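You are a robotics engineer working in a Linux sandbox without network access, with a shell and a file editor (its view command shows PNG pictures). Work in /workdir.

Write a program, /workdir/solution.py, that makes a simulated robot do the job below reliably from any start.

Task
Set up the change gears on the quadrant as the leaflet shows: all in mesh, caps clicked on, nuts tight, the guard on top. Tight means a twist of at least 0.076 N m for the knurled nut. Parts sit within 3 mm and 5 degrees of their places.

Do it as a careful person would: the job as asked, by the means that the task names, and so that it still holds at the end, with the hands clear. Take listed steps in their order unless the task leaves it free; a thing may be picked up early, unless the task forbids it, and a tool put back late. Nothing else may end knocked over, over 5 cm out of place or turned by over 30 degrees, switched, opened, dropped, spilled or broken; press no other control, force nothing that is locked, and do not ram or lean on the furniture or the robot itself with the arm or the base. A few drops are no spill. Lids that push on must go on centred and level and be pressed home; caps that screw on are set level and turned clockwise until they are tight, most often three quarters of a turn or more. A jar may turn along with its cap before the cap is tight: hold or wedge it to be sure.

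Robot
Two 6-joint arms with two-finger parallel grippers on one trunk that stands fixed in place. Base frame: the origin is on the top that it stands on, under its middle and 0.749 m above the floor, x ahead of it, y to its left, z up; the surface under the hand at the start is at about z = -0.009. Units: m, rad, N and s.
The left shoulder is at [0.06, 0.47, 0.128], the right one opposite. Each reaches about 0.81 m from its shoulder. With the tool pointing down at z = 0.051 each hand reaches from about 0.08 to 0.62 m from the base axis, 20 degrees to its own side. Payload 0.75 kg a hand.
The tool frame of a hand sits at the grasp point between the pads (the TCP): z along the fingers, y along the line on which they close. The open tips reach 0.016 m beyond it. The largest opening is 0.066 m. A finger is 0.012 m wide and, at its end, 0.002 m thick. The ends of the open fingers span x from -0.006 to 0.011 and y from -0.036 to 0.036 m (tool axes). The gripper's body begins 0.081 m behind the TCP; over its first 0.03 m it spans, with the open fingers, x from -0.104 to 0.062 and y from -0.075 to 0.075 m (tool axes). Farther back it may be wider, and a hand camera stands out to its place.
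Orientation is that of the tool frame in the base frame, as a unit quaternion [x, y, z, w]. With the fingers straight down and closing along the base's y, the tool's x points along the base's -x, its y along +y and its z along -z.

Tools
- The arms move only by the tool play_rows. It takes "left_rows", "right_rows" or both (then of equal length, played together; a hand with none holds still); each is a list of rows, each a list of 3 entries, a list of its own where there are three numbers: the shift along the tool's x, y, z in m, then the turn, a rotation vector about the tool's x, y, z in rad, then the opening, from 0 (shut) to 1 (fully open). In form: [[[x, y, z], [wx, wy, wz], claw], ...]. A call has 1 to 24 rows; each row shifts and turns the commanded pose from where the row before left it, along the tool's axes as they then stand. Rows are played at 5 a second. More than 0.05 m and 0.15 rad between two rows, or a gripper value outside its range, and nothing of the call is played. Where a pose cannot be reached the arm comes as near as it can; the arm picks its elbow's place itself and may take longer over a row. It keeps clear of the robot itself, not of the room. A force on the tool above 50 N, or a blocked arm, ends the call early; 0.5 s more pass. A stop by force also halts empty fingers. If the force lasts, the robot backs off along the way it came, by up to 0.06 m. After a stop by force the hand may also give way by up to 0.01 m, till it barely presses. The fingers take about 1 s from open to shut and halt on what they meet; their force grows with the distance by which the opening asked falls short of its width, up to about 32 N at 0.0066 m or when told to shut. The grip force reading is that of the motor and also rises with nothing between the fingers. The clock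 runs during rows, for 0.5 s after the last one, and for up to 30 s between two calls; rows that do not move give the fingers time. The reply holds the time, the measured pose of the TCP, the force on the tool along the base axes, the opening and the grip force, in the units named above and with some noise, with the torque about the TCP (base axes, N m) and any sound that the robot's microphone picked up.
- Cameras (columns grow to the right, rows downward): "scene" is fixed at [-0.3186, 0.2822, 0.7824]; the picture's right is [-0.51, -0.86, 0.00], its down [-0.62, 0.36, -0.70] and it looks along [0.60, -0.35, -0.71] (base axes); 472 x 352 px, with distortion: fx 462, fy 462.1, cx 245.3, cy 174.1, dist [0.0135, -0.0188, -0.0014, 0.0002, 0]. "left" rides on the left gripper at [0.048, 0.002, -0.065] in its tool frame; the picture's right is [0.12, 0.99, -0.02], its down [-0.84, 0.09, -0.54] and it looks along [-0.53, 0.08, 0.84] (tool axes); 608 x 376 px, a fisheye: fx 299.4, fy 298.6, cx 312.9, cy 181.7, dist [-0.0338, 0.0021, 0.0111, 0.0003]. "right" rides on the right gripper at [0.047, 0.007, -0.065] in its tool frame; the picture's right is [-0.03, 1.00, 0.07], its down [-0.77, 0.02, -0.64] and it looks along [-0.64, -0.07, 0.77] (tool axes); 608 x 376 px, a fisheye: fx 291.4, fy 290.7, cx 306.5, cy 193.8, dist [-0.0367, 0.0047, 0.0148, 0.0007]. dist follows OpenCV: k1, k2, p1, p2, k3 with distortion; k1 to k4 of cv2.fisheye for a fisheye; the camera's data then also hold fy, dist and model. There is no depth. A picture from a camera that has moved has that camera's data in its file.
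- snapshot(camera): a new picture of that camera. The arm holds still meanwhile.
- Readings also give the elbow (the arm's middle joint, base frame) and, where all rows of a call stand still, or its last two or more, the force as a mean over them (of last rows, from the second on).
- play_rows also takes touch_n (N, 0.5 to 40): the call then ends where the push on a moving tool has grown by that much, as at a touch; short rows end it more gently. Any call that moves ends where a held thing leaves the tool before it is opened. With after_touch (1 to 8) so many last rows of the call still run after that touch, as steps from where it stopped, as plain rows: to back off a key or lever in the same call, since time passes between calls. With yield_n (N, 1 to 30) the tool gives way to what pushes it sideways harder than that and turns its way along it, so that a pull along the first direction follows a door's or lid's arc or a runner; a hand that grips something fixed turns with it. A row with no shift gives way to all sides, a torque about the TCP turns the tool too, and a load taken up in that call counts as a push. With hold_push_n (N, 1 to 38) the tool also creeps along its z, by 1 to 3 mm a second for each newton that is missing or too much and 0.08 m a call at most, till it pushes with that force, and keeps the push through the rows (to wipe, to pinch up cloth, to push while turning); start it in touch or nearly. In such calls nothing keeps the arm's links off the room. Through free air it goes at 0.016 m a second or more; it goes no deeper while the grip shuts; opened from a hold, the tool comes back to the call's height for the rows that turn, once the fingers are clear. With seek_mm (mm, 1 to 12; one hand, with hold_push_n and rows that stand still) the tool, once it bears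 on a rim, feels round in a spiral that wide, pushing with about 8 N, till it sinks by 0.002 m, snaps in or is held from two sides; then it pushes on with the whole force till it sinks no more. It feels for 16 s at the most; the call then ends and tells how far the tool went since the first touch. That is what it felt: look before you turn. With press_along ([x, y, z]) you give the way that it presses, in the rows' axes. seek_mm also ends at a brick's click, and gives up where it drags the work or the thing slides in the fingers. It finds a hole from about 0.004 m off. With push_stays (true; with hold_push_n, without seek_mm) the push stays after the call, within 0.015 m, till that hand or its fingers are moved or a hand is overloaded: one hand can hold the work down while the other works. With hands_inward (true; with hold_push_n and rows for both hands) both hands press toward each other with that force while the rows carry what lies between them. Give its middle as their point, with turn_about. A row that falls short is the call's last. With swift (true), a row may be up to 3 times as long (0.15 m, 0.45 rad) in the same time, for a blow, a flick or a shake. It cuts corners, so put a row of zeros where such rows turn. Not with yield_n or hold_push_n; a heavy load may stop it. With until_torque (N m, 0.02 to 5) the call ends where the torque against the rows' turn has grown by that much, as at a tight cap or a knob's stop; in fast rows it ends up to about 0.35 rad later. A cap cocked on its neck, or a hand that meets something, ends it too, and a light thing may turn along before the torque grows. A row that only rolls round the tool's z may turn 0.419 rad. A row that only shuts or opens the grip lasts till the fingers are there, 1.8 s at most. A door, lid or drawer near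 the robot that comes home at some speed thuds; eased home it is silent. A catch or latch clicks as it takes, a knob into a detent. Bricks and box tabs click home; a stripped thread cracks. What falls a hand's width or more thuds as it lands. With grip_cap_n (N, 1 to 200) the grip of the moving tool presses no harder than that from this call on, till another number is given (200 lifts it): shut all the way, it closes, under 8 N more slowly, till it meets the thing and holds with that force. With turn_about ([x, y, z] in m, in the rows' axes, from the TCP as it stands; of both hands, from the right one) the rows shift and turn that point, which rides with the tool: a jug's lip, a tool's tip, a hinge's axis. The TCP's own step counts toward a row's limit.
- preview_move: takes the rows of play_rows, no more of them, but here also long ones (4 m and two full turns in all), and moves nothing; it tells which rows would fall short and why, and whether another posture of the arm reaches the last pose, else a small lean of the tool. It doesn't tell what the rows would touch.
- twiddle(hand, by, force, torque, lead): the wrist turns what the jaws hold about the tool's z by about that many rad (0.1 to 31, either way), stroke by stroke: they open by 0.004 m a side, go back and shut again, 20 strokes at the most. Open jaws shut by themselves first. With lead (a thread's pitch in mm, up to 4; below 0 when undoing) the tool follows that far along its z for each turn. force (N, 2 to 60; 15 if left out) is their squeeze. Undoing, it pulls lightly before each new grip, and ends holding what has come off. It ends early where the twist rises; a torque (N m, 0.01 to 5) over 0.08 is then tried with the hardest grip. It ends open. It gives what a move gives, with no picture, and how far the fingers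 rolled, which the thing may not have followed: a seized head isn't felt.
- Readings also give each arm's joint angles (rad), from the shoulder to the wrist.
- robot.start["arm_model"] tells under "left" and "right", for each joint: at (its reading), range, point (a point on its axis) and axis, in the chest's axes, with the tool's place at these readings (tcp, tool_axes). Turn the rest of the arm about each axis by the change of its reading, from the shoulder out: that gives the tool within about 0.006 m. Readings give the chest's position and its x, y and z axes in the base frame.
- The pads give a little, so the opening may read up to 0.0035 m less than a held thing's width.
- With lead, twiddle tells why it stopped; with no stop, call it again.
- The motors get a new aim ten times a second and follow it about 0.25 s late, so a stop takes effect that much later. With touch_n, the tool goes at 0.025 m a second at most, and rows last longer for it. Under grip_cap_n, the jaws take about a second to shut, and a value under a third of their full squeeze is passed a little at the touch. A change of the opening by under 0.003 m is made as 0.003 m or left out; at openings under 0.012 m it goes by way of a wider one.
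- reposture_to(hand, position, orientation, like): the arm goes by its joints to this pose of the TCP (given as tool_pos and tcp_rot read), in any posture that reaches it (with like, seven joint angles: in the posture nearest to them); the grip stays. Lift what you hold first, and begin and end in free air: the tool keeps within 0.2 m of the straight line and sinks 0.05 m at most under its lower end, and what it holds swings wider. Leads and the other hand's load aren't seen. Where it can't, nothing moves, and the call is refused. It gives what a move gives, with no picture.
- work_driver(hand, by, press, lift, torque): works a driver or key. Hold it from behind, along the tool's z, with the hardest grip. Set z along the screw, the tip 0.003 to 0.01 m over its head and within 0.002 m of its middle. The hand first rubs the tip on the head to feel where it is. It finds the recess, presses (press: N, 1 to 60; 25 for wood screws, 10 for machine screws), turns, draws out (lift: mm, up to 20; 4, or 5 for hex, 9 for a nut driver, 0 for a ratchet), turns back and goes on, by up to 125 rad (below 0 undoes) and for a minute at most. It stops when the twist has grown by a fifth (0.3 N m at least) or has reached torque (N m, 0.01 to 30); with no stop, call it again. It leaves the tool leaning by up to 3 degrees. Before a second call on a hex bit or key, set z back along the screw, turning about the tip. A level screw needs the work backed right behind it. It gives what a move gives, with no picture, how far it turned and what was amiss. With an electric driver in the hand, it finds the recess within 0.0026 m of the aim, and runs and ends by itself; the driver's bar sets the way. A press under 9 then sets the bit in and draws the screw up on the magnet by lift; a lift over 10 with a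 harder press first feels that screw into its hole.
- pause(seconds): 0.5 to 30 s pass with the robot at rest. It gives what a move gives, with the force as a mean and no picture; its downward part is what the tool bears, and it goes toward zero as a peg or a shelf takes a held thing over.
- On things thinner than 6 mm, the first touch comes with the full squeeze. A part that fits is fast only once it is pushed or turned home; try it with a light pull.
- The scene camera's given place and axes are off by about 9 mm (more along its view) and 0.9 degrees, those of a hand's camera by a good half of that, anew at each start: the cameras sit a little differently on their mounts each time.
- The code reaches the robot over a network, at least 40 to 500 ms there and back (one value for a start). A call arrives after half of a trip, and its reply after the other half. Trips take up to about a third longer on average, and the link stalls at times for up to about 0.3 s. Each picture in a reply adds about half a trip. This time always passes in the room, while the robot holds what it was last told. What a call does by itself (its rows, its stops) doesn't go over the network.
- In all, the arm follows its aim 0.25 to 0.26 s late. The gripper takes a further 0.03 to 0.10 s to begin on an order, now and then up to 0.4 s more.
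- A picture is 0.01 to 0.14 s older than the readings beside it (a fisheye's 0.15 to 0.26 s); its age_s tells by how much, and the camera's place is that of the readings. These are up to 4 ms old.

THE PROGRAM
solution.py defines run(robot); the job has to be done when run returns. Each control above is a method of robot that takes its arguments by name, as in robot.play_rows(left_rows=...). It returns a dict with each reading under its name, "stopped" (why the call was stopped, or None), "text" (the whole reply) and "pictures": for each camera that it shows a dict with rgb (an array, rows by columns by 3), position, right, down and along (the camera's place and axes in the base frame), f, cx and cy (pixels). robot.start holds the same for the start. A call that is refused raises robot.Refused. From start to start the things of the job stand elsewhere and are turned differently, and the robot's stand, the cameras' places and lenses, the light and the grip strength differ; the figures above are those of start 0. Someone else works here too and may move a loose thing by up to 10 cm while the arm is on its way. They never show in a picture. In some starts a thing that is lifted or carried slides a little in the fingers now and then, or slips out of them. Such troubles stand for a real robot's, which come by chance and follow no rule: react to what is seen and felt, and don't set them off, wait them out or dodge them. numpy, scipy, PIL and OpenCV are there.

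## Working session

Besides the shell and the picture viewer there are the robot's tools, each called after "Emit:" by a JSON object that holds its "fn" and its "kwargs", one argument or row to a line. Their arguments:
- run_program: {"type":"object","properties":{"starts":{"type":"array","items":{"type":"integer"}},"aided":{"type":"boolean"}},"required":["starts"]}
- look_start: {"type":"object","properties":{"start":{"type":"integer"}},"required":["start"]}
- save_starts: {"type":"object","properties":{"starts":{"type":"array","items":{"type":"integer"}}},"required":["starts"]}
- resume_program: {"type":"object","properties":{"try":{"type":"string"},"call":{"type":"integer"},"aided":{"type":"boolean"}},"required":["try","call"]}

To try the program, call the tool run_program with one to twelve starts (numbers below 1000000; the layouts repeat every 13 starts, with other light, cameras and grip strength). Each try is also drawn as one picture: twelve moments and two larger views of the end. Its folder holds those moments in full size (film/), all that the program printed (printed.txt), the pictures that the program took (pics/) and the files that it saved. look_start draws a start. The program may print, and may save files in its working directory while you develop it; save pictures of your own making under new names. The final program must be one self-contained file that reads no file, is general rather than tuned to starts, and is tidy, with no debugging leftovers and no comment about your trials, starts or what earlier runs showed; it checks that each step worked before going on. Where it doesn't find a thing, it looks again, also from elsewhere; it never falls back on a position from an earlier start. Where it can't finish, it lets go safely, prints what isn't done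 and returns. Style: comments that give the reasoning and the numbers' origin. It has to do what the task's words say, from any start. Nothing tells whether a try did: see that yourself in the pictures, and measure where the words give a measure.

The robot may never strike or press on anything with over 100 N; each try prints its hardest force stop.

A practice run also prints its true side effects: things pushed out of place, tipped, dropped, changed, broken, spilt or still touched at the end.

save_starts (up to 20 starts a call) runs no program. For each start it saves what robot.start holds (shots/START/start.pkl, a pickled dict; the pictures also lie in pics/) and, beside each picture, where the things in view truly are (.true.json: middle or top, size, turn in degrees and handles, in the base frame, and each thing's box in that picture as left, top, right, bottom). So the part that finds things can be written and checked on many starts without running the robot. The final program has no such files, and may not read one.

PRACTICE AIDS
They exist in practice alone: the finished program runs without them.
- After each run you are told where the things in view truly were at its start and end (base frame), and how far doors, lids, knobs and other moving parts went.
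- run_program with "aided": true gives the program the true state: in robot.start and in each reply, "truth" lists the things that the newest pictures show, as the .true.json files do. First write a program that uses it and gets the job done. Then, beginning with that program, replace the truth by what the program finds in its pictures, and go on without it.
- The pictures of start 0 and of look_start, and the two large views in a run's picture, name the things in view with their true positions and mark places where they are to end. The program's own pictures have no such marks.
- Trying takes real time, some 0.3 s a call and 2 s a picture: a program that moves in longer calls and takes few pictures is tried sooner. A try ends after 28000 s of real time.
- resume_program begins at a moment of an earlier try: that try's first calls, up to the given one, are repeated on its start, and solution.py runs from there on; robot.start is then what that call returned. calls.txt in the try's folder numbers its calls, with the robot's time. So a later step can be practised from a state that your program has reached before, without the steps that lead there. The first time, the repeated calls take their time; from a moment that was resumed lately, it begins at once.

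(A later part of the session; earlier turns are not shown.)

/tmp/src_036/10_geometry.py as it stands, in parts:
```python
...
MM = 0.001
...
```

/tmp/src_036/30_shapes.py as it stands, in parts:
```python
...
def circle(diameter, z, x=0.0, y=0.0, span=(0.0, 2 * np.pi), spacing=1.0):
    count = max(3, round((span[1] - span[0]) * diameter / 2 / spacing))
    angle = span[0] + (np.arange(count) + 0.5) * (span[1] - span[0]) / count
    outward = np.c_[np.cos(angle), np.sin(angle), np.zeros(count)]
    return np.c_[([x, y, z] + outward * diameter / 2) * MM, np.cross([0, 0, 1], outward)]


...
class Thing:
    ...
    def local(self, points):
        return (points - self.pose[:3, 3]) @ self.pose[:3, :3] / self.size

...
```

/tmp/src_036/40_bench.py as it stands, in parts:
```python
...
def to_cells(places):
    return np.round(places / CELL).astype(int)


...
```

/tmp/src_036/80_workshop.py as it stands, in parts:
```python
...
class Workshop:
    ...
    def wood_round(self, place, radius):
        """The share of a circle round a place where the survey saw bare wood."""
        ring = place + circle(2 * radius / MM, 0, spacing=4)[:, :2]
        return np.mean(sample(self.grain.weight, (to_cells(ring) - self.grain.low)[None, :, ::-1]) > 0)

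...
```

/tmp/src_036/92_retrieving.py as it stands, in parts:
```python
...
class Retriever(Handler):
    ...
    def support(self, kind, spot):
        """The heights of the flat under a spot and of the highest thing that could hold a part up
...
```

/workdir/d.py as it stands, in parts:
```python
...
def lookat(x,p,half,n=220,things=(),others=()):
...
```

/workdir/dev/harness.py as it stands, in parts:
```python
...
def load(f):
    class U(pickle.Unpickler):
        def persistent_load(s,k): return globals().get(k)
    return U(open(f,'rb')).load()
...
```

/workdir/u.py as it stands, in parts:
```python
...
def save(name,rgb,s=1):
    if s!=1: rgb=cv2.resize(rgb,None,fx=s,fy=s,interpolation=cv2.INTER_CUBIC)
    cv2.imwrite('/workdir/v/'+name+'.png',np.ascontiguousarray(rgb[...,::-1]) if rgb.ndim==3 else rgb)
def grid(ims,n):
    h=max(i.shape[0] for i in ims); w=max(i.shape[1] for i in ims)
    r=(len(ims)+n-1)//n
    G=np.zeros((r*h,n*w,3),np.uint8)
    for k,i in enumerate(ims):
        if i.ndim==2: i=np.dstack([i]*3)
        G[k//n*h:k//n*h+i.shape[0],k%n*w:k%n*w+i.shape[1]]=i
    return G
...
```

```bash
cd /workdir && cat dev/insp.py && cat d.py && python dev/insp.py 'runs/036_start29/insp1417.pkl' 1
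```

```text
exec(open('d.py').read())
import re
for f in sorted(glob.glob(sys.argv[1]),key=lambda f:[int(x) for x in re.findall(r'\d+',f)])[int(sys.argv[2])::2]:
    kind,spot,shots,w=load(f)
    if len(sys.argv)>3 and not re.search(sys.argv[3],kind.name): continue
    if '031_start21' in f and int(re.findall(r'\d+',f)[-1])>1700: continue
    T=[u for x in shots for u in x.truth or [] if KN.get(u['name']) is kind and norm(np.array(u['centre'][:2])-spot[:2])<.022]
    if w.support(kind,spot)[1]<0 and not T: continue
    O=w.others(); shots=[unexplained(x,O) for x in shots]; t=time.time()
    F=list(fit_fallen(kind,w.size,spot,shots,O,functools.partial(w.support,kind)))
    if not F: print(f[6:8],f[14:-4],kind.name[:6],'0.00','TRUE' if T else '-'); continue
    c,p=max(F,key=lambda a:a[0]); m=middle_of(p)
    print(f[6:8],f[14:-4],kind.name[:6],'%.2f'%c,np.array(p.marks),'z%.0f t%.0f'%(m[2]*1000,tilt_of(p.pose)/DEG),'TRUE %d'%T[0]['tilt'] if T else '-',flush=True)
# development helper: loads the program's sections and the recorded pictures
import sys,time,glob; sys.path.insert(0,'/workdir')
from u import *
for _f in sorted(glob.glob('/workdir/src/[0-9]*.py')): exec(compile(open(_f).read(),_f,'exec'))
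np.set_printoptions(suppress=True,linewidth=200,precision=2)
def shots7(s,n=7):
    L=logs(n,s); cal={k:Calibration(k,L[0]['r']) for k in SIDE}; S=[]
    for e in L:
        if e['kind']=='snap' and e['cam']!='scene':
            k=e['hand']; x=Shot(e['r']['pictures'][k],cal[k],read_joints(k,e['last']),e['last'][k+'_finger_gap'],np.zeros(12)); x.tag=e['tag']; x.e={a:b for a,b in e.items() if a!='r'}; S.append(x)
    return cal,S,L
def g8(im,k=127): return np.uint8(np.clip(128+im*k,0,255))
def M(s):
    c,S,G=pickle.load(open(f"/workdir/dev/m{s}.pkl","rb")); return c,[x for x in S if x.clear is not None],G
def ortho(x,c,z,w,h,res,yaw=0):
    v,u=np.mgrid[:h,:w]; P=apply(shift(c[0],c[1],z)@turn(z=yaw),np.stack([-(v-(h-1)/2)*res,-(u-(w-1)/2)*res,0*u],-1))
    px=x.project(P); return sample(x.rgb,px,cv2.INTER_CUBIC),sample(x.clear,px,cv2.INTER_NEAREST)
def lookat(x,p,half,n=220,things=(),others=()):
    # upright pinhole crop aimed at p
    d=p-x.eye; D=norm(d); d/=D; r=np.cross(d,[0,0,1.]); r/=norm(r); dn=np.cross(d,r)
    v,u=(np.mgrid[:n,:n]-(n-1)/2)*2*half/n
    im=sample(x.rgb,x.project(p+u[...,None]*r+v[...,None]*dn),cv2.INTER_CUBIC)
    for t in things:
        for P in t.outline(x,[x.hand,*others])[0]:
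            e=P-x.eye; e=e*D/(e@d); cv2.circle(im,tuple(int(round((a*n/2/half+(n-1)/2)*16)) for a in (e@r,e@dn)),6,(0,255,255),-1,cv2.LINE_AA,4)
    return im
KN={'red change wheel':RED,'keyed sleeve':SLEEVE,'spacing collar':COLLAR,'knurled nut':NUT,'black change wheel':BLACK,'gold change wheel':GOLD,'green change wheel':GREEN,'silver change wheel':SILVER,'blue change wheel':BLUE,'retaining cap':CAP,'gear guard':GUARD}
def rzmap(items,R,Z,step=0.1):
    # mean edge contrast over circles (r,z) about given axes; and flank contrast
    rs=np.arange(0,R,step); zs=np.arange(*Z,step); A=np.zeros((2,len(zs),len(rs))); N=np.zeros((2,len(zs),len(rs)))+1e-3
    for T,x in items:
        f=np.float32(x.rgb); gx=cv2.Scharr(f,-1,1,0)/32; gy=cv2.Scharr(f,-1,0,1)/32
        def ev(P,t):
            px=x.project(T.point(P*MM)); d=x.project(T.point(P*MM+t*1e-5))-px; d/=norm(d,axis=-1,keepdims=True)+1e-12
            g=norm(sample(gx,px,cv2.INTER_CUBIC)*d[...,1:]-sample(gy,px,cv2.INTER_CUBIC)*d[...,:1],axis=2)/1.7; m=sample(x.clear,px,0); return g/(g+20)*m,m
        r,z=np.meshgrid(rs,zs)
        for a in np.arange(0,6.28,0.26):
            g,m=ev(np.dstack([r*np.cos(a),r*np.sin(a),z]),np.array([-np.sin(a),np.cos(a),0])); A[0]+=g; N[0]+=m
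        e=T.local(x.eye)/MM
        if norm(e[:2])>0.6*(e[2]-Z[1]):
          for sg in (1,-1):
            a=bearing(e)+sg*np.arccos(r/norm(e[:2])); g,m=ev(np.dstack([r*np.cos(a),r*np.sin(a),z]),np.array([0,0,1.])); A[1]+=g; N[1]+=m
    A/=N; out=[]
    for a in A:
        im=cv2.applyColorMap(np.uint8(255*(a-a.min())/(a.max()-a.min()+1e-9))[::-1],cv2.COLORMAP_TURBO)[...,::-1]; out.append(im)
    a=A[0]; pk=(a==cv2.dilate(a,np.ones((9,9))))&(a>a.min()+0.45*(a.max()-a.min()))
    return np.hstack(out),sorted([(round(2*rs[j],1),round(zs[i],1),round(a[i,j],2)) for i,j in zip(*np.nonzero(pk))],key=lambda t:-t[2])[:5]
exec(open('/workdir/dev/harness.py').read()); PX=None
def series(n,side,aim):
    A=forward(side,aim); R=[]
    for k,name,kw,r in log(n):
        if name=='play_rows' and side+'_rows' in kw:
            for p,w,g in kw[side+'_rows']: A=A@shift(*p)@turn(*w)
            q=read_joints(side,r); J=jacobian(lambda x:forward(side,x),q)
            R.append((k,r['time_s'],inverse(side,A),q,-J.T@np.r_[r[side+'_wrist_force'],r[side+'_torque']]))
            if r['stopped']: A=forward(side,q)
    return [np.array(x) for x in zip(*R)]
def recs(n,start=''):
    d=glob.glob('/workdir/runs/%03d_start%s'%(n,start if start!='' else '*'))[0]; R=load(d+'/rec.pkl')
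    k=[int(l.split()[0]) for l in open(d+'/calls.txt') if 'snapshot' in l]; F=sorted([f for f in glob.glob(d+'/pics/*.png') if '/000_' not in f],key=lambda f:int(f.split('/')[-1].split('_')[0]))
    own=[e[0] for e in pickle.load(open(d+'/log.pkl','rb')) if e[1]=='snapshot']; P=dict(zip(own[::-1],F[::-1]))
    for r in R:
        if r[1] in P and not hasattr(r[3],'rgb'): r[3].rgb=np.ascontiguousarray(cv2.imread(P[r[1]])[...,::-1]); r[3].clear=np.ones((376,608),np.uint8)
    return R
def show(R,half=.03,n=250,cols=7,name='a',dots=True):
    save(name,grid([label(lookat(x,T[0].point([0,0,getattr(T[0].shape,'height',0)/3]),half or T[0].shape.radius+.012,n,T if dots else (),T),'%d %s'%(k,tag)) for _,k,tag,x,T in R],min(cols,len(R))))
def track(n,s,side,a,b,ck=None):
    # aims and joints of one arm between two calls, from the checkpoint before a
    d='/workdir/runs/%03d_start%d/'%(n,s)
    if ck: w=load(ck); c=int(ck.split('ck')[-1][:-4])
    else: c=max(k for k in (int(f.split('ck')[-1][:-4]) for f in glob.glob(d+'ck*.pkl')) if k<a); w=load(d+'ck%d.pkl'%c)
    arm=[x for x in w.arms if x.side==side][0]; A=forward(side,arm.aim); R=[]
    for k,name,kw,r in logs(n,s):
        if name=='play_rows' and side+'_rows' in kw and c<k<=b:
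            for p,v,g in kw[side+'_rows']: A=A@shift(*p)@turn(*v)
            q=read_joints(side,r)
            if k>=a: R.append((k,inverse(side,A),q,np.array(r[side+'_wrist_force']),len(kw[side+'_rows'])))
            if r['stopped']: A=forward(side,q)
    return w,arm,R
def tru(x,t,r=.02):
    c=[u for u in (x.truth or []) if KN.get(u['name']) is t.shape and norm(np.array(u['centre'][:2])-t.pose[:2,3])<r]
    return (c[0]['centre'],[v for k,v in c[0].items() if 'turn' in k or 'yaw' in k][0]) if c else None
```

```bash
cd /workdir && cat src/80_workshop.py
```

```text
# ------------------------------------------------------------------------------------------------
# What stands where, and how the hands get about among it
# ------------------------------------------------------------------------------------------------

# Where the right hand looks from (x and y in cm) and which way (degrees); the left mirrors it.
# Together they see nearly all of the bench within reach from two sides or more.
SURVEY = [(44, -40, 30), (44, -48, 60), (36, -60, 90), (36, -48, 90), (36, -36, 90), (36, -32, 120),
          (28, -12, 150), (8, -16, 180), (0, -20, 210), (12, -28, 90), (16, -12, 90), (40, -12, 60),
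          (30, -4, 90), (38, -8, 30), (40, -18, 10), (27, -6, -10), (16, -16, 30), (4, -16, -30),
          (22, -33, -50), (36, -50, -120), (32, -56, -120), (36, -52, -60)]
SURVEY_HEIGHTS = 0.15, 0.185
# The robot's own post and its foot, the arms' feet and the plates under these, as columns.
OWN_COLUMNS = ([(0, 0, 0.035, 1), (0, 0, 0.058, 0.09)] + [(0.06, y, 0.085, 0.2) for y in (-0.47, 0.47)]
               + [(x, sense * y, 0.014, 0.015) for x in np.linspace(-0.1, 0.148, 17)
                  for y in np.linspace(0.372, 0.572, 14) for sense in (1, -1)])


def upright_hand(x, y, z, yaw):
    return shift(x, y, z) @ turn(z=yaw) @ DOWN


def rest_pose(side):
    return upright_hand(0.35, -0.53 * SIDE[side], 0.18, -0.2 * SIDE[side])


def hub_pose(side):
    """A pose in the open, where the hand can roll right round."""
    return upright_hand(0.27, -0.24 * SIDE[side], 0.15, 0.0)


def hand_balls(arm, gap):
    """Balls that fill the hand, as rows of their middle in the tool frame and their radius. The
    fingers are given by points on their faces, which taper as in FINGER_OUTLINE."""
    finger = [(x, out, 16 - up, 0) for up in (0, 3, 6, 10, 14, 18, 23, 28, 34, 40, 47, 54, 62)
              for x in np.linspace(-1.2 - 0.36 * up, 10 + 0.2 * up, 5) for out in (0, 2 + 0.44 * up)]
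    balls = [(x, sense * (gap / 2 / MM + out), z, radius)
             for x, out, z, radius in finger for sense in (1, -1)]
    balls += [(x, y, -101, 20) for x in (-88, -55, -20, 12, 45) for y in (-58, -20, 20, 58)]
    return np.vstack([np.array(balls) * MM, [*arm.calibration.mount[:3, 3], 24 * MM]])


def gaps_between(pose, balls, columns):
    """The sideways and the upward gap from each nearby column (x, y, radius, top) to each ball."""
    middles = apply(pose, balls[:, :3])
    columns = columns[norm(columns[:, :2] - pose[:2, 3], axis=1) - columns[:, 2] < 0.2]
    return (norm(middles[:, None, :2] - columns[:, :2], axis=2) - columns[:, 2] - balls[:, 3:],
            middles[:, 2:] - columns[:, 3] - balls[:, 3:])


def columns_of(thing):
    """Upright columns that enclose a thing, as rows of x, y, radius and top."""
    rings = [(*ring.middle, ring.levels[1], ring.outer) for ring in thing.shape.solids
             if isinstance(ring, Ring)]
    if thing.shape is QUADRANT:
        rings += [np.array([x, y, PLATE_TOP + 5 * (abs(x) > 30 and abs(y) > 110), 14]) * MM
                  for x in np.linspace(-38, 38, 5) for y in np.linspace(-114, 114, 17)]
    elif thing.shape is GUARD:
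        rings += [np.array([x, y, 3, 13]) * MM for x in (-24, 0, 24) for y in np.linspace(-109, 109, 15)]
    elif tilt_of(thing.pose) > 10 * DEG:
        rings = [(*point, 3 * MM) for point in thing.shape.rough.edges[:, :3]]
    elif thing.shape.teeth:
        rings = [(0, 0, thing.shape.height, thing.shape.radius)]
    rings = np.array(rings)
    tops = thing.point(rings[:, :3])
    return np.c_[tops[:, :2], rings[:, 3] * thing.size, tops[:, 2]]


class Workshop:
    """The two arms and what is known of the bench."""

    def __init__(self, robot):
        self.arms = [Arm(robot, side) for side in SIDE]
        self.busy = None                    # the arm that is away from its rest
        self.loose, self.fitted = [], []
        self.grain = self.quadrant = self.fixtures = None
        self.tours = 0

    @property
    def size(self):
        return self.quadrant.size

    def tour(self, shoot):
        """Takes pictures all over the bench, from well above all that stands on it. The next tour
        takes each from the other height."""
        for arm in self.arms:
            arm.set_fingers(FULL_GAP)
            arm.fly(rest_pose(arm.side))
        shots, self.tours = [], self.tours + 1
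        for arm in self.arms:
            sense = SIDE[arm.side]
            for count, (x, y, yaw) in enumerate(SURVEY, self.tours):
                z = SURVEY_HEIGHTS[count % 2]
                pose = upright_hand(x / 100, sense * y / 100, z, sense * yaw * DEG)
                if arm.has_room([pose]):
                    arm.fly(pose)
                    shots.append(shoot(arm))
            arm.fly(rest_pose(arm.side))
        return shots

    def survey(self):
        """Calibrates the arms, maps the bench and finds what stands on it."""
        for _ in range(3):
            try:
                shots = self.tour(Arm.shoot)
                self.shots = shots #DEV
                self.grain = map_bench(shots, FULL_GAP)
                self.quadrant = find_quadrant(shots)
                leaflet = [(x + 0.02, y, 0.02, z + 0.01) for x, y, z in find_leaflet(shots)]
            except Trouble as trouble:
                print(f"survey: {trouble}")
                continue
            self.fixtures = np.vstack([OWN_COLUMNS, columns_of(self.quadrant), leaflet])
            self.loose = find_parts(shots, STOCK, self.size, self.odds)
            return
        raise Trouble("three surveys failed")

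    def wood_round(self, place, radius):
        """The share of a circle round a place where the survey saw bare wood."""
        ring = place + circle(2 * radius / MM, 0, spacing=4)[:, :2]
        return np.mean(sample(self.grain.weight, (to_cells(ring) - self.grain.low)[None, :, ::-1]) > 0)

    def odds(self, part):
        """Parts stand clear of the fixtures and of each other, with bare wood round them."""
        place = part.pose[:2, 3]
        free = np.all(norm(self.fixtures[:, :2] - place, axis=1) > self.fixtures[:, 2])
        alone = not any(overlap(part, other) for other in self.loose)
        return free * alone * min(1, 0.4 + self.wood_round(place, part.shape.radius + 22 * MM))

    def look(self, arm):
        """A new picture from a hand, which also corrects where the hand is held to be."""
        shot, held = arm.shoot(), [arm.load] if arm.load else []
        if arm.load:
            arm.load.pose = shot.hand.pose @ arm.grip
        shot.clear = shot.mask_without([shot.hand, self.quadrant, *held])
        shot.locate(self.grain, self.quadrant, [*self.fitted, *held])
        shot.clear = shot.mask_without([shot.hand])
        arm.play = shot.play
        if arm.load:
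            arm.load.pose = shot.hand.pose @ arm.grip
        return shot

    def columns(self, but=None):
        return np.vstack([self.fixtures] + [columns_of(part) for part in self.loose + self.fitted
                                            if part is not but])

    def route(self, arm, start, end):
        """The stations of a way up, across and down that clears everything by 15 mm."""
        balls = hand_balls(arm, max(arm.gap, arm.opening))
        if arm.load:
            load = columns_of(Thing(arm.load.shape, np.eye(4), self.size))
            balls = np.vstack([balls, np.c_[apply(arm.grip, load[:, :3]), load[:, 2]]])
        level = [shift(z=max(start[2, 3], end[2, 3]) - pose[2, 3]) @ pose for pose in (start, end)]
        # Someone may have moved a part into the way; the tallest is 28 mm.
        columns = np.vstack([self.columns(arm.load), [*start[:2, 3], 2.0, 22 * MM]])
        rise = 0.0
        for q in arm.way(*map(arm.joints, level), np.linspace(0, 1, 50)):
            aside, up = gaps_between(arm.calibration.hand(q, arm.play), balls, columns)
            # Tall things are passed by closely if need be; low ones are given a wide berth.
            rise = max(rise, 15 * MM - up[aside < np.where(up < -0.1, 0, 12 * MM)].min(initial=1))
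        first, second = (shift(z=rise) @ pose for pose in level)
        return ([first] * int(first[2, 3] > start[2, 3] + 3 * MM) + [second]
                + [end] * int(second[2, 3] > end[2, 3] + 0.1 * MM))

    def travel(self, arm, pose):
        """Brings a hand to a pose in free air, once the other is out of the way."""
        if self.busy is not arm:
            self.park()
        self.busy = arm
        stations = self.route(arm, arm.pose, pose)
        if max(station[2, 3] for station in stations) > 0.22 or not arm.has_room(stations):
            hub = arm.joints(hub_pose(arm.side))[:5]
            before, after = (arm.calibration.hand(np.r_[hub, q[5]], arm.play)
                             for q in (arm.q, arm.joints(pose)))
            stations = [shift(z=min(0, 0.22 - station[2, 3])) @ station for station in
                        self.route(arm, arm.pose, before) + [after] + self.route(arm, after, pose)]
        for station in stations:
            arm.fly(station)

    def park(self):
        if self.busy:
            self.travel(self.busy, rest_pose(self.busy.side))
        self.busy = None
```

```bash
cd /workdir && cat > /tmp/a.py <<'E'
exec(open('d.py').read())
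ims=[]
for n in (1417,1615):
    kind,spot,shots,w=load('runs/036_start29/insp%d.pkl'%n)
    print(spot, w.support(kind,spot), [w.wood_round(spot[:2],r*MM) for r in (2,20,30,45,55,65)], w.quadrant.local(spot)*1000)
    ims+= [lookat(x,spot,.08,300) for x in shots[:3]]
save('a',grid(ims,3))
g=w.grain; im=np.uint8(255*(g.weight>0)); im=np.dstack([im]*3).copy()
c=(to_cells(spot[:2])-g.low)[::-1]; cv2.circle(im,tuple(int(v) for v in c),5,(255,0,0),-1); print(im.shape)
save('b',cv2.resize(im,None,fx=.5,fy=.5,interpolation=cv2.INTER_AREA))
E
python /tmp/a.py
```

```text
[ 0.25 -0.14  0.01] (0.0, -1.0) [np.float64(0.0), np.float64(0.4838709677419355), np.float64(0.3617021276595745), np.float64(0.4647887323943662), np.float64(0.5348837209302325), np.float64(0.696078431372549)] [ -21.13 -153.58    5.5 ]
[ 0.25 -0.14  0.01] (0.0, -1.0) [np.float64(0.0), np.float64(0.5161290322580645), np.float64(0.3617021276595745), np.float64(0.4507042253521127), np.float64(0.5232558139534884), np.float64(0.7058823529411765)] [ -19.99 -153.02    5.5 ]
(1150, 2000, 3)
```

View /workdir/v/a.png

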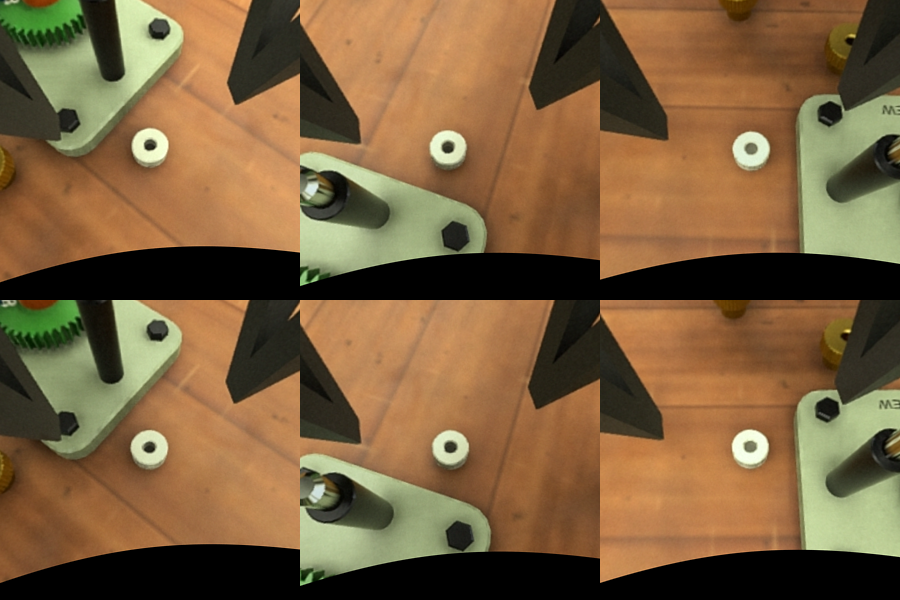

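View /workdir/v/b.png

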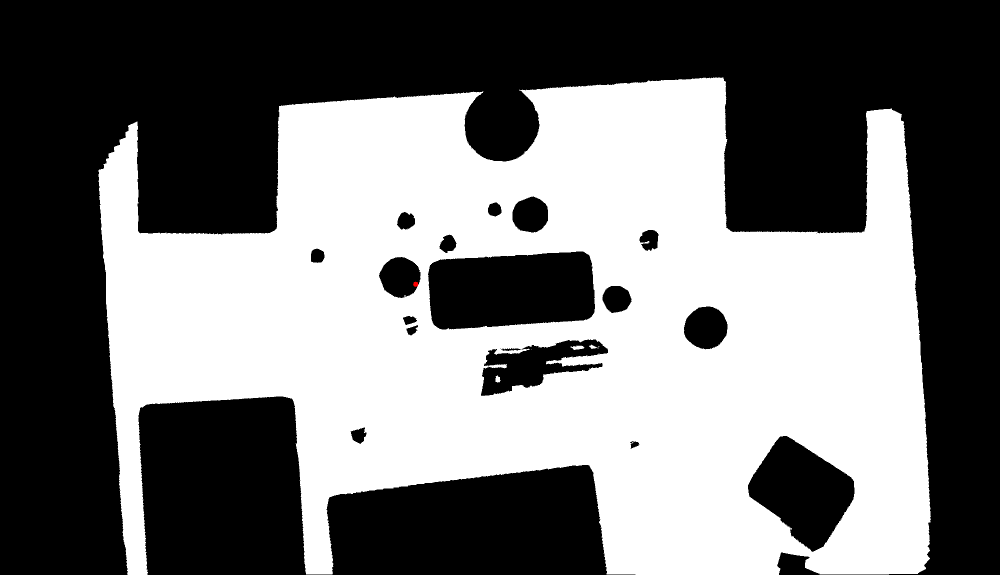

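```bash
cd /workdir && cat src/40_bench.py && grep -n "wood_round\|grain" src/*.py | grep -v 40_bench
```

```text
# ------------------------------------------------------------------------------------------------
# The bench's wood grain as a map. The arms' readings are off by up to a centimetre and some
# degrees, the fits are good for a few tenths of a millimetre; so every picture is placed by the
# grain, in the "bench frame": about the base frame, but with z = 0 on the bench.
# ------------------------------------------------------------------------------------------------

CELL = 0.8 * MM                         # what one pixel covers at the survey's height
MAP_AREA = np.array([(-0.2, -0.8), (0.72, 0.8)])
PATCH = 12                              # half the side of a patch that is matched, in cells


def to_cells(places):
    return np.round(places / CELL).astype(int)


def cells_to_points(cells, z=0.0):
    return np.concatenate([cells * CELL, np.full(cells.shape[:-1] + (1,), z)], -1)


def ground_grid(picture, z=0.0, area=MAP_AREA):
    """The cells of an area that a picture sees at a slant of up to 56 degrees: the first one's
    index, their pixels at this height, and a weight that falls with the distance."""
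    height = picture.eye[2] - z
    low, high = to_cells(np.clip(picture.eye[:2] + [[-1.5 * height], [1.5 * height]], *area))
    # Every third cell is projected; the lens bends too little between them to matter.
    count = (high - low) // 3
    points = cells_to_points(low + 1 + 3 * np.indices(count).transpose(1, 2, 0), z)
    pixels = cv2.resize(np.float32(picture.project(points)), None, fx=3, fy=3)
    distance = cv2.resize(np.float32(norm(points - picture.eye, axis=2)), None, fx=3, fy=3)
    weight = (distance < 1.78 * height) * np.float32(0.2 ** 3 * height) / distance ** 4
    return low, pixels, weight


def hue_of(picture):
    """Two colour ratios for each pixel that don't depend on the exposure."""
    return -np.diff(np.log(blur(picture.rgb, 1.2) + 10), axis=2)


class Grain:
    """A view of the wood's grain from straight above; low is the index of its first cell."""

    def __init__(self, low, image, weight):
        self.low, self.image, self.weight = low, image, weight

    @classmethod
    def of(cls, picture, wood_hue):
        low, pixels, weight = ground_grid(picture)
        grey = cv2.cvtColor(picture.rgb, cv2.COLOR_RGB2GRAY)
        # Wood is what has the bench's hue, from washed out by glare to deepened by shade.
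        hue, strength = hue_of(picture), norm(wood_hue)
        depth = hue @ np.float32(wood_hue / strength ** 2)
        off_hue = abs(hue @ np.float32(wood_hue[::-1] * [1, -1] / strength))
        wood = (depth > 0.45) & (depth < 1.7) & (off_hue < 0.14) & (blur(grey, 1.5) > 50)
        wood = cv2.morphologyEx(np.uint8(wood), cv2.MORPH_CLOSE, np.ones((5, 5))) * picture.clear
        wood = cv2.erode(wood, np.ones((9, 9)), borderValue=0)
        weight *= sample(wood, pixels, cv2.INTER_NEAREST)
        valid = np.float32(weight > 0)
        pixels_per_cell = picture.focal[0] * CELL / picture.eye[2]
        grey = sample(blur(grey, 0.35 * pixels_per_cell), pixels, cv2.INTER_CUBIC)
        light = np.log(grey.clip(0) + 30)
        shading = blur(light * valid, 5) / (blur(valid, 5) + 1e-3)
        # The grain is within 5 percent of the shading; stronger edges belong to things.
        return cls(low, np.tanh((blur(light, 0.9) - shading) / 0.06) * valid, weight)

    @classmethod
    def merged(cls, grains):
        low, high = to_cells(MAP_AREA)
        whole = cls(low, *np.zeros((2, *(high - low)), np.float32))
        for grain in grains:
            region = whole.region(grain.low, grain.image.shape)
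            whole.image[region] += grain.image * grain.weight
            whole.weight[region] += grain.weight
        whole.image /= whole.weight + 1e-6
        return whole

    def region(self, low, size):
        return tuple(slice(a, a + n) for a, n in zip(low - self.low, size))

    def around(self, cell, half):
        """The square of the image about a cell, if this view covers that cell."""
        index = cell - self.low
        if min(*index, *(self.image.shape - index - 1)) >= half and self.weight[tuple(index)]:
            return self.image[self.region(cell - half, [2 * half + 1] * 2)]
        return None

    def marks(self, count):
        """The cells of its clearest knots and specks."""
        inside = cv2.erode(np.uint8(self.weight > 0), np.ones((15, 15)))
        found = cv2.goodFeaturesToTrack(self.image, count, 0.002, 9, mask=inside, blockSize=7)
        return [] if found is None else found[:, 0, ::-1].astype(int) + self.low

    def match(self, marks, other, reach):
        """Where its marks lie in the other view, up to reach cells away. Gives the points in this
        view and in that, and for each pair a matrix that keeps of a miss only what the patch can
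        tell: along a streak of the grain it tells little."""
        pairs = []
        for cell in marks:
            patch, field = self.around(cell, PATCH), other.around(cell, PATCH + reach)
            if patch is None or field is None:
                continue
            likeness = cv2.matchTemplate(field + DITHER[:len(field), :len(field)], patch,
                                         cv2.TM_CCOEFF_NORMED)
            _, best, _, (j, i) = cv2.minMaxLoc(likeness)
            if best < 0.65 or not (0 < i < 2 * reach and 0 < j < 2 * reach):
                continue
            _, di, dj, ii, jj, ij = PEAK_FIT @ likeness[i - 1:i + 2, j - 1:j + 2].ravel()
            sharpness, axes = np.linalg.eigh(-np.array([[2 * ii, ij], [ij, 2 * jj]]))
            likeness[max(0, i - 4):i + 5, max(0, j - 4):j + 5] = 0
            if sharpness[0] < 0.004 or likeness.max() > best - 0.07:
                continue
            peak = np.array([i, j]) - reach + axes @ (axes.T @ [di, dj] / sharpness)
            pairs.append((cell, cell + peak, (axes * np.sqrt(sharpness / (1.05 - best))).T))
        here, there, trust = (np.array([pair[k] for pair in pairs]) for k in range(3))
        return (cells_to_points(here.reshape(-1, 2)), cells_to_points(there.reshape(-1, 2)),
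                trust.reshape(-1, 2, 2))


# Faint noise, so that blank parts of a view are like nothing; and the least-squares fit of a
# paraboloid to 3 x 3 values.
DITHER = np.float32(np.random.default_rng(0).normal(0, 0.003, (160, 160)))
PEAK_FIT = np.linalg.pinv([[1, i, j, i * i, j * j, i * j] for i in (-1, 0, 1) for j in (-1, 0, 1)])


def bench_motion(picture, pixels):
    """Where pixels' rays meet the bench (n, 2), and how that moves with a step of the camera."""
    points = picture.on_bench(pixels)
    levers = points - picture.eye
    motion = motion_of(levers)
    return points[:, :2], motion[:, :2] - (levers[:, :2] / levers[:, 2:])[..., None] * motion[:, 2:]
src/50_calibration.py:96:    def grain(self):
src/50_calibration.py:100:        """Corrects the play by the bench's grain and by the edges of a fixed thing."""
src/50_calibration.py:105:                grain = self.grain()
src/50_calibration.py:106:                here, there, trust = grain.match(grain.marks(200), bench, reach)
src/50_calibration.py:122:    """Marks of the grain that pairs of shots share: the shots' numbers, the pixels, the trust."""
src/50_calibration.py:123:    grains = [shot.grain() for shot in shots]
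src/50_calibration.py:124:    marks = [grain.marks(120) for grain in grains]
src/50_calibration.py:126:    for i, grain in enumerate(grains):
src/50_calibration.py:127:        overlap = [0 if other is grain else sum(other.around(m, 0) is not None for m in marks[i][::3])
src/50_calibration.py:128:                   for other in grains]
src/50_calibration.py:130:            here, there, trust = grain.match(marks[i], grains[j], reach)
src/50_calibration.py:169:    """Calibrates the arms from their survey shots, places these and gives the map of the grain."""
src/50_calibration.py:186:    return Grain.merged(shot.grain() for shot in shots)
src/80_workshop.py:77:        self.grain = self.quadrant = self.fixtures = None
src/80_workshop.py:108:                self.grain = map_bench(shots, FULL_GAP)
src/80_workshop.py:119:    def wood_round(self, place, radius):
src/80_workshop.py:122:        return np.mean(sample(self.grain.weight, (to_cells(ring) - self.grain.low)[None, :, ::-1]) > 0)
src/80_workshop.py:129:        return free * alone * min(1, 0.4 + self.wood_round(place, part.shape.radius + 22 * MM))
src/80_workshop.py:137:        shot.locate(self.grain, self.quadrant, [*self.fitted, *held])
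src/92_retrieving.py:32:        if beyond > 20 and max(self.wood_round(spot[:2], radius) for radius in (2 * MM, 45 * MM)) < 0.7:
```

```bash
cd /workdir && cat src/90_handling.py
```

```text
# ------------------------------------------------------------------------------------------------
# Finding a part again, taking it, keeping track of it in the hand, and letting it go
# ------------------------------------------------------------------------------------------------

VIEW_HEIGHT = 40 * MM   # over the pose of a grip: the part then shows whole beyond the fingertips
TOUCH = 3.5             # N; as the hand comes down freely, the force reads within 1.5 N
CLEAR_TURN = 0.18       # a key that faces the camera stands out by 0.25 or more, a glint by 0.1


class Handler(Workshop):
    """Handles loose parts."""

    def __init__(self, robot):
        super().__init__(robot)
        self.last_seen = {}     # for each kind, where to look for one that is missing
        self.first_grip = None  # how the load sat in the hand when it was taken
        self.put_back = None    # a pose of the hand in which it can set its load down
        self.failures = 0       # of the step in hand
        self.jams = 0           # how many of these were a part that wouldn't go down

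    def others(self):
        return [self.quadrant, *self.loose, *self.fitted]

    def first_with_room(self, plans, part):
        """The first plan by which the hand gets to the part without meeting the robot's body, if
        possible with a margin toward the nearest piece of that."""
        for margin, some in zip((8 * MM, 0), itertools.tee(plans)):
            refused = set()
            for plan in itertools.takewhile(lambda _: len(refused) < 30, some):
                arm, pose = plan.arm, part.pose @ plan.hand
                if (arm, pose.tobytes()) in refused:
                    continue
                if arm is not self.busy:
                    self.park()
                inward = min(-pose[:2, 3], shoulder(arm.side)[:2] - pose[:2, 3], key=norm)
                nearer = shift(*inward * margin / norm(inward)) @ pose
                if arm.has_room([hub_pose(arm.side), raised(nearer, 2 * VIEW_HEIGHT), nearer]):
                    return plan
                refused.add((arm, pose.tobytes()))
        raise Trouble(f"no hand can get at the {part.shape.name}")

    def hover(self, part, side=None):
        """Brings a hand over a part, with its camera to that side (a bearing) if one is given."""
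        columns, plans = self.columns(part), []
        for arm, lean in itertools.product(self.arms, LEANS):
            balls = hand_balls(arm, FULL_GAP)
            for hand in hands_round(part, lean):
                pose = raised(part.pose @ hand, VIEW_HEIGHT)
                cost = stance_cost(arm, pose, balls, columns) + (lean / LEANS[1]) ** 2
                cost += 0 if side is None else 4 * wrap(yaw_of(pose) - side) ** 2
                plans.append(Plan(cost + 0.7 * (arm is not self.busy), arm, inv(part.pose) @ pose, None))
        plans = sorted((plan for plan in plans if plan.cost < np.inf), key=lambda plan: plan.cost)
        plan = self.first_with_room(plans, part)
        plan.arm.opening = FULL_GAP
        self.travel(plan.arm, part.pose @ plan.hand)
        return plan.arm

    def forget(self, part):
        self.last_seen[part.shape] = part.pose[:2, 3]
        if part in self.loose:
            self.loose.remove(part)

    def examine(self, arm, part):
        """Looks closely at a loose part and corrects its pose."""
        shot, kind = self.look(arm), part.shape
        # A fallen part's height is unsure too.
        across = np.eye(3)[:2] if stands(part) else shot.pose[:3, :2].T
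        seek(part, [shot], shifts(2 * MM, across), tooth_turns(kind), self.others())
        spread = freedom(up=0 if stands(part) else 5 * MM, yaw=yaw_freedom(kind))
        clarity = fit(part, [shot], spread, others=self.others())
        record(shot,'ex',part); say('examine',part.shape.name,clarity) #DEV
        if clarity < (SEEN if tilt_of(part.pose) < 30 * DEG else SEEN / 2):
            self.forget(part)
            raise Trouble(f"the {kind.name} is not where it was")
        return shot

    def refit(self, part, shot):
        """Corrects the teeth and the place of a part, which has some play on its stud."""
        seek(part, [shot], shifts(0), tooth_turns(part.shape), self.others())
        fit(part, [shot], freedom(0.3 * MM, yaw=yaw_freedom(part.shape)), (2, 1.5), self.others())

    def find_key(self, part, doubt=np.inf):
        """Looks at a part from more and more sides till it is clear how it is turned. One side
        will do only where it bears out what was thought, and nothing has gone wrong yet."""
        first, shots = yaw_of(part.pose), []
        # On the black wheel, the number beside the keyway has to be seen as well.
        sides = first + (np.array([0, 120, 240, 60, 180, 300]) - 60 * (part.shape is BLACK)) * DEG
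        for side in sides:
            shots.append(self.look(self.hover(part, side)))
            part.pose = part.pose @ turn(z=first - yaw_of(part.pose))
            self.refit(part, shots[-1])
            margin = find_turn(part, shots, self.others(), np.inf if self.jams else doubt)
            record(shots[-1],'key',part); say('key',margin,wrap(yaw_of(part.pose)-first)/DEG) #DEV
            expected = abs(wrap(yaw_of(part.pose) - first)) < 30 * DEG and not self.jams
            if margin > CLEAR_TURN and (expected or len(shots) > 1 + max(1, self.jams)):
                break

    def parts_of(self, kind):
        return [part for part in self.loose if part.shape is kind]

    def open_places(self, part, step):
        """A grid of the places where a part can be set down."""
        columns = self.columns(part)
        grid = np.mgrid[0.1:0.42:step, -0.35:0.35:step].reshape(2, -1).T
        # Tall things need the room of the whole hand, low ones that of the fingers.
        needed = columns[:, 2] + np.where(columns[:, 3] > 0.1, 0.09, part.shape.radius + 0.022)
        return grid[(norm(grid[:, None] - columns[:, :2], axis=2) > needed).all(1)]

    def free_spots(self, part):
        """Places to grip a part anew: where both arms reach best, and before each of them."""
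        grid = self.open_places(part, 0.01)
        costs = [np.max([norm(grid - shoulder(side)[:2], axis=1) for side in SIDE], 0)]
        costs += [norm(grid - [0.25, y], axis=1) for y in (0.1, -0.1, 0.25, -0.25)]
        return [shift(*grid[cost.argmin()]) for cost in costs]

    def plans(self, part, seat, ways):
        """Plans to take a part to its seat, or else to a place where it can be gripped anew."""
        columns, leans = self.columns(part), LEANS[:1 if part.shape is NUT else None]
        direct = plans_for(self.arms, columns, part, seat, ways, leans)
        yield from (plan for plan in direct if plan.cost <= RELAY_COST + 1)
        rest = [plan for plan in direct if plan.cost > RELAY_COST + 1]
        for spot in [] if part.shape is GUARD else self.free_spots(part):
            onward = plans_for(self.arms, columns, Thing(part.shape, spot, part.size), seat, 0, leans)
            if onward and norm(spot[:2, 3] - part.pose[:2, 3]) > 0.02:
                rest += [plan._replace(cost=plan.cost + RELAY_COST + onward[0].cost)
                         for plan in plans_for(self.arms, columns, part, spot, 0)]
        yield from sorted(rest, key=lambda plan: plan.cost)

    def approach(self, part, seat, ways):
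        """Brings a hand over a part, and plans again if it turns out to lie otherwise."""
        for tries in range(3):
            plan = self.first_with_room(self.plans(part, seat, ways), part)
            say('PLAN',part.shape.name,plan.arm.side,plan.cost,'lean',180-tilt_of(plan.hand)/DEG,part.pose[:2,3],plan.seat[:3,3]) #DEV
            plan.arm.opening, planned = FULL_GAP, yaw_of(part.pose)
            self.travel(plan.arm, raised(part.pose @ plan.hand, VIEW_HEIGHT))
            shot, seen = self.examine(plan.arm, part), copy.copy(part)
            margin = find_turn(seen, [shot], self.others())
            say('turn',margin,wrap(yaw_of(seen.pose)-planned)/DEG) #DEV
            agrees = margin > CLEAR_TURN and abs(wrap(yaw_of(seen.pose) - planned)) < 30 * DEG
            if not tries and margin < np.inf and (self.jams or not agrees):
                self.find_key(part)
                continue
            if agrees:
                part.pose = seen.pose
            if abs(wrap(yaw_of(part.pose) - planned)) < 10 * DEG:
                return plan
        raise Trouble(f"it stays unclear how the {part.shape.name} is turned")

    def take(self, part, plan):
        """Grips a part and lifts it."""
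        def over(height):
            return shift(*height * upward) @ part.pose @ plan.hand

        arm, kind, pose = plan.arm, part.shape, part.pose @ plan.hand
        upward = UP[0] - pose[:3, 1] * pose[2, 1]       # along the pads
        clear = heights_of(part).max() - apply(pose, [PAD_X, 0, TIP_Z])[2] + 5 * MM
        arm.opening = opening_for(part, plan.hand)
        arm.fly(over(clear + 8 * MM), GENTLE)
        self.examine(arm, part)
        arm.settle(over(clear), 2 * MM, 3 * MM)
        for height in (4 * MM, 0.0):
            arm.lower(over(height), touch_n=12)
            arm.learn(over(height))
        self.examine(arm, part)
        grip = inv(arm.pose) @ part.pose
        arm.set_fingers(0.0)
        say('shut',kind.width*part.size*1000,arm.gap*1000) #DEV
        if not holds(arm, part, plan.hand):
            self.forget(part)
            raise Trouble(f"the fingers shut to {arm.gap / MM:.0f} mm, which is no {kind.name}")
        # The pads have centred the part between them.
        arm.load, arm.grip = part, shift(y=-grip[1, 3]) @ grip
        self.first_grip, self.put_back = arm.grip, arm.pose
        self.loose.remove(part)
        arm.fly(shift(*self.way_out(part) * stands(part), VIEW_HEIGHT) @ arm.pose, GENTLE)

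    def way_out(self, part):
        """The sideways shift with which a part is lifted so that it rubs on no neighbour."""
        columns = self.columns()
        away = part.pose[:2, 3] - columns[:, :2]
        near = norm(away, axis=1) < columns[:, 2] + part.shape.radius + 8 * MM
        return away[near].sum(0) * 12 * MM / (norm(away[near], axis=1).sum() + 1e-9)

    def check_grip(self, arm, pushed=False):
        """Looks how the part sits in the hand. It may have slid down between the pads; and if it
        has pushed on something, it may have slid any way, or pivoted."""
        part, kind = arm.load, arm.load.shape
        if not still_holds(arm):
            raise Trouble(f"the {kind.name} has slipped")
        shot = self.look(arm)
        pads, before = arm.pose @ shift(PAD_X, 0, TIP_Z - kind.bite), part.pose
        seek(part, [shot], shifts(5 * MM, UP) - 3 * MM * UP, others=self.fitted)
        spread = freedom(1 * MM, 3 * MM, 0.02, yaw_freedom(kind))
        fits = [(fit(part, [shot], spread, others=self.fitted), part.pose)]
        for pivot in np.arange(-20, 21, 4) * DEG:
            part.pose = pads @ turn(y=pivot) @ inv(pads) @ before
            seek(part, [shot], shifts(7 * MM, pads[:3, [0, 2]].T), tooth_turns(kind), self.fitted)
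            # That has to explain the picture clearly better.
            clarity = fit(part, [shot], 2 * spread, (2, 1.5), self.fitted)
            fits.append((clarity * (0.85 if pushed else 0.72), part.pose))
        clarity, part.pose = max(fits, key=lambda pair: pair[0])
        record(shot,'held',part); say('held',fits[0][0],clarity,step_between(arm.grip,inv(arm.pose)@part.pose)*1000) #DEV
        if clarity < 0.18:
            raise Trouble(f"it is unclear how the {kind.name} sits in the hand")
        arm.grip = inv(arm.pose) @ part.pose
        if tilt_of(inv(self.first_grip) @ arm.grip) > 15 * DEG:
            raise Trouble(f"the {kind.name} has swivelled in the fingers")

    def let_go(self, arm):
        """Takes the push off the part, frees it and lifts the hand off it."""
        arm.move(arm.pose, SLOW)
        arm.set_fingers(opening_for(arm.load, inv(arm.grip)))
        arm.load = None
        arm.fly(raised(arm.pose, VIEW_HEIGHT), GENTLE)

    def put_down(self, arm, hand):
        """Sets the part on the bench by feel, with the hand at about this pose."""
        part = arm.load
        self.travel(arm, raised(hand, 20 * MM))
        with contextlib.suppress(Trouble):
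            self.check_grip(arm)
        arm.settle(raised(hand, 11 * MM), tries=1)
        unloaded = arm.push
        for height in np.arange(8, -13, -2) * MM:
            arm.lower(raised(hand, height))
            if arm.push - unloaded > TOUCH:
                break
        rested = arm.pose @ arm.grip
        say('rested',height*1000,rested[2,3]*1000,tilt_of(rested)/DEG) #DEV
        self.let_go(arm)
        part.pose = levelled(rested) if tilt_of(rested) < 30 * DEG else rested
        self.loose.append(part)

    def fetch(self, kind, seat, ways):
        """Takes a part in a grip that suits its seat. Gives the plan for that."""
        part = min(self.parts_of(kind), key=lambda part: norm(part.pose[:2, 3] - seat[:2, 3]))
        for _ in range(4):
            plan = self.approach(part, seat, ways)
            self.take(part, plan)
            self.check_grip(plan.arm)
            if np.allclose(plan.seat[:3, 3], seat[:3, 3]):
                return plan
            self.put_down(plan.arm, plan.seat @ plan.hand)
        raise Trouble(f"no grip suits the {kind.name}")

    def recover(self):
        """After a step that failed: lifts the hand clear, and puts back what it still holds."""
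        arm = self.busy
        for _ in range(3 if arm else 0):
            with contextlib.suppress(Trouble):
                if arm.load and not still_holds(arm):
                    arm.load.pose = arm.pose @ arm.grip
                    self.forget(arm.load)
                    arm.load = None
                if not arm.load and arm.opening == 0:
                    arm.set_fingers(min(FULL_GAP, arm.gap + 2 * FINGER_ROOM))
                arm.fly(raised(arm.pose, max(0.0, 0.09 - arm.pose[2, 3])), GENTLE)
                if arm.load:
                    self.put_down(arm, self.put_back)
                return


def holds(arm, part, hand):
    """Whether the fingers' gap is that part's width; the pads give by about a millimetre."""
    return abs(arm.gap + 1.1 * MM - width_in(part, hand)) < 3 * MM


def still_holds(arm):
    return holds(arm, arm.load, inv(arm.grip))
```

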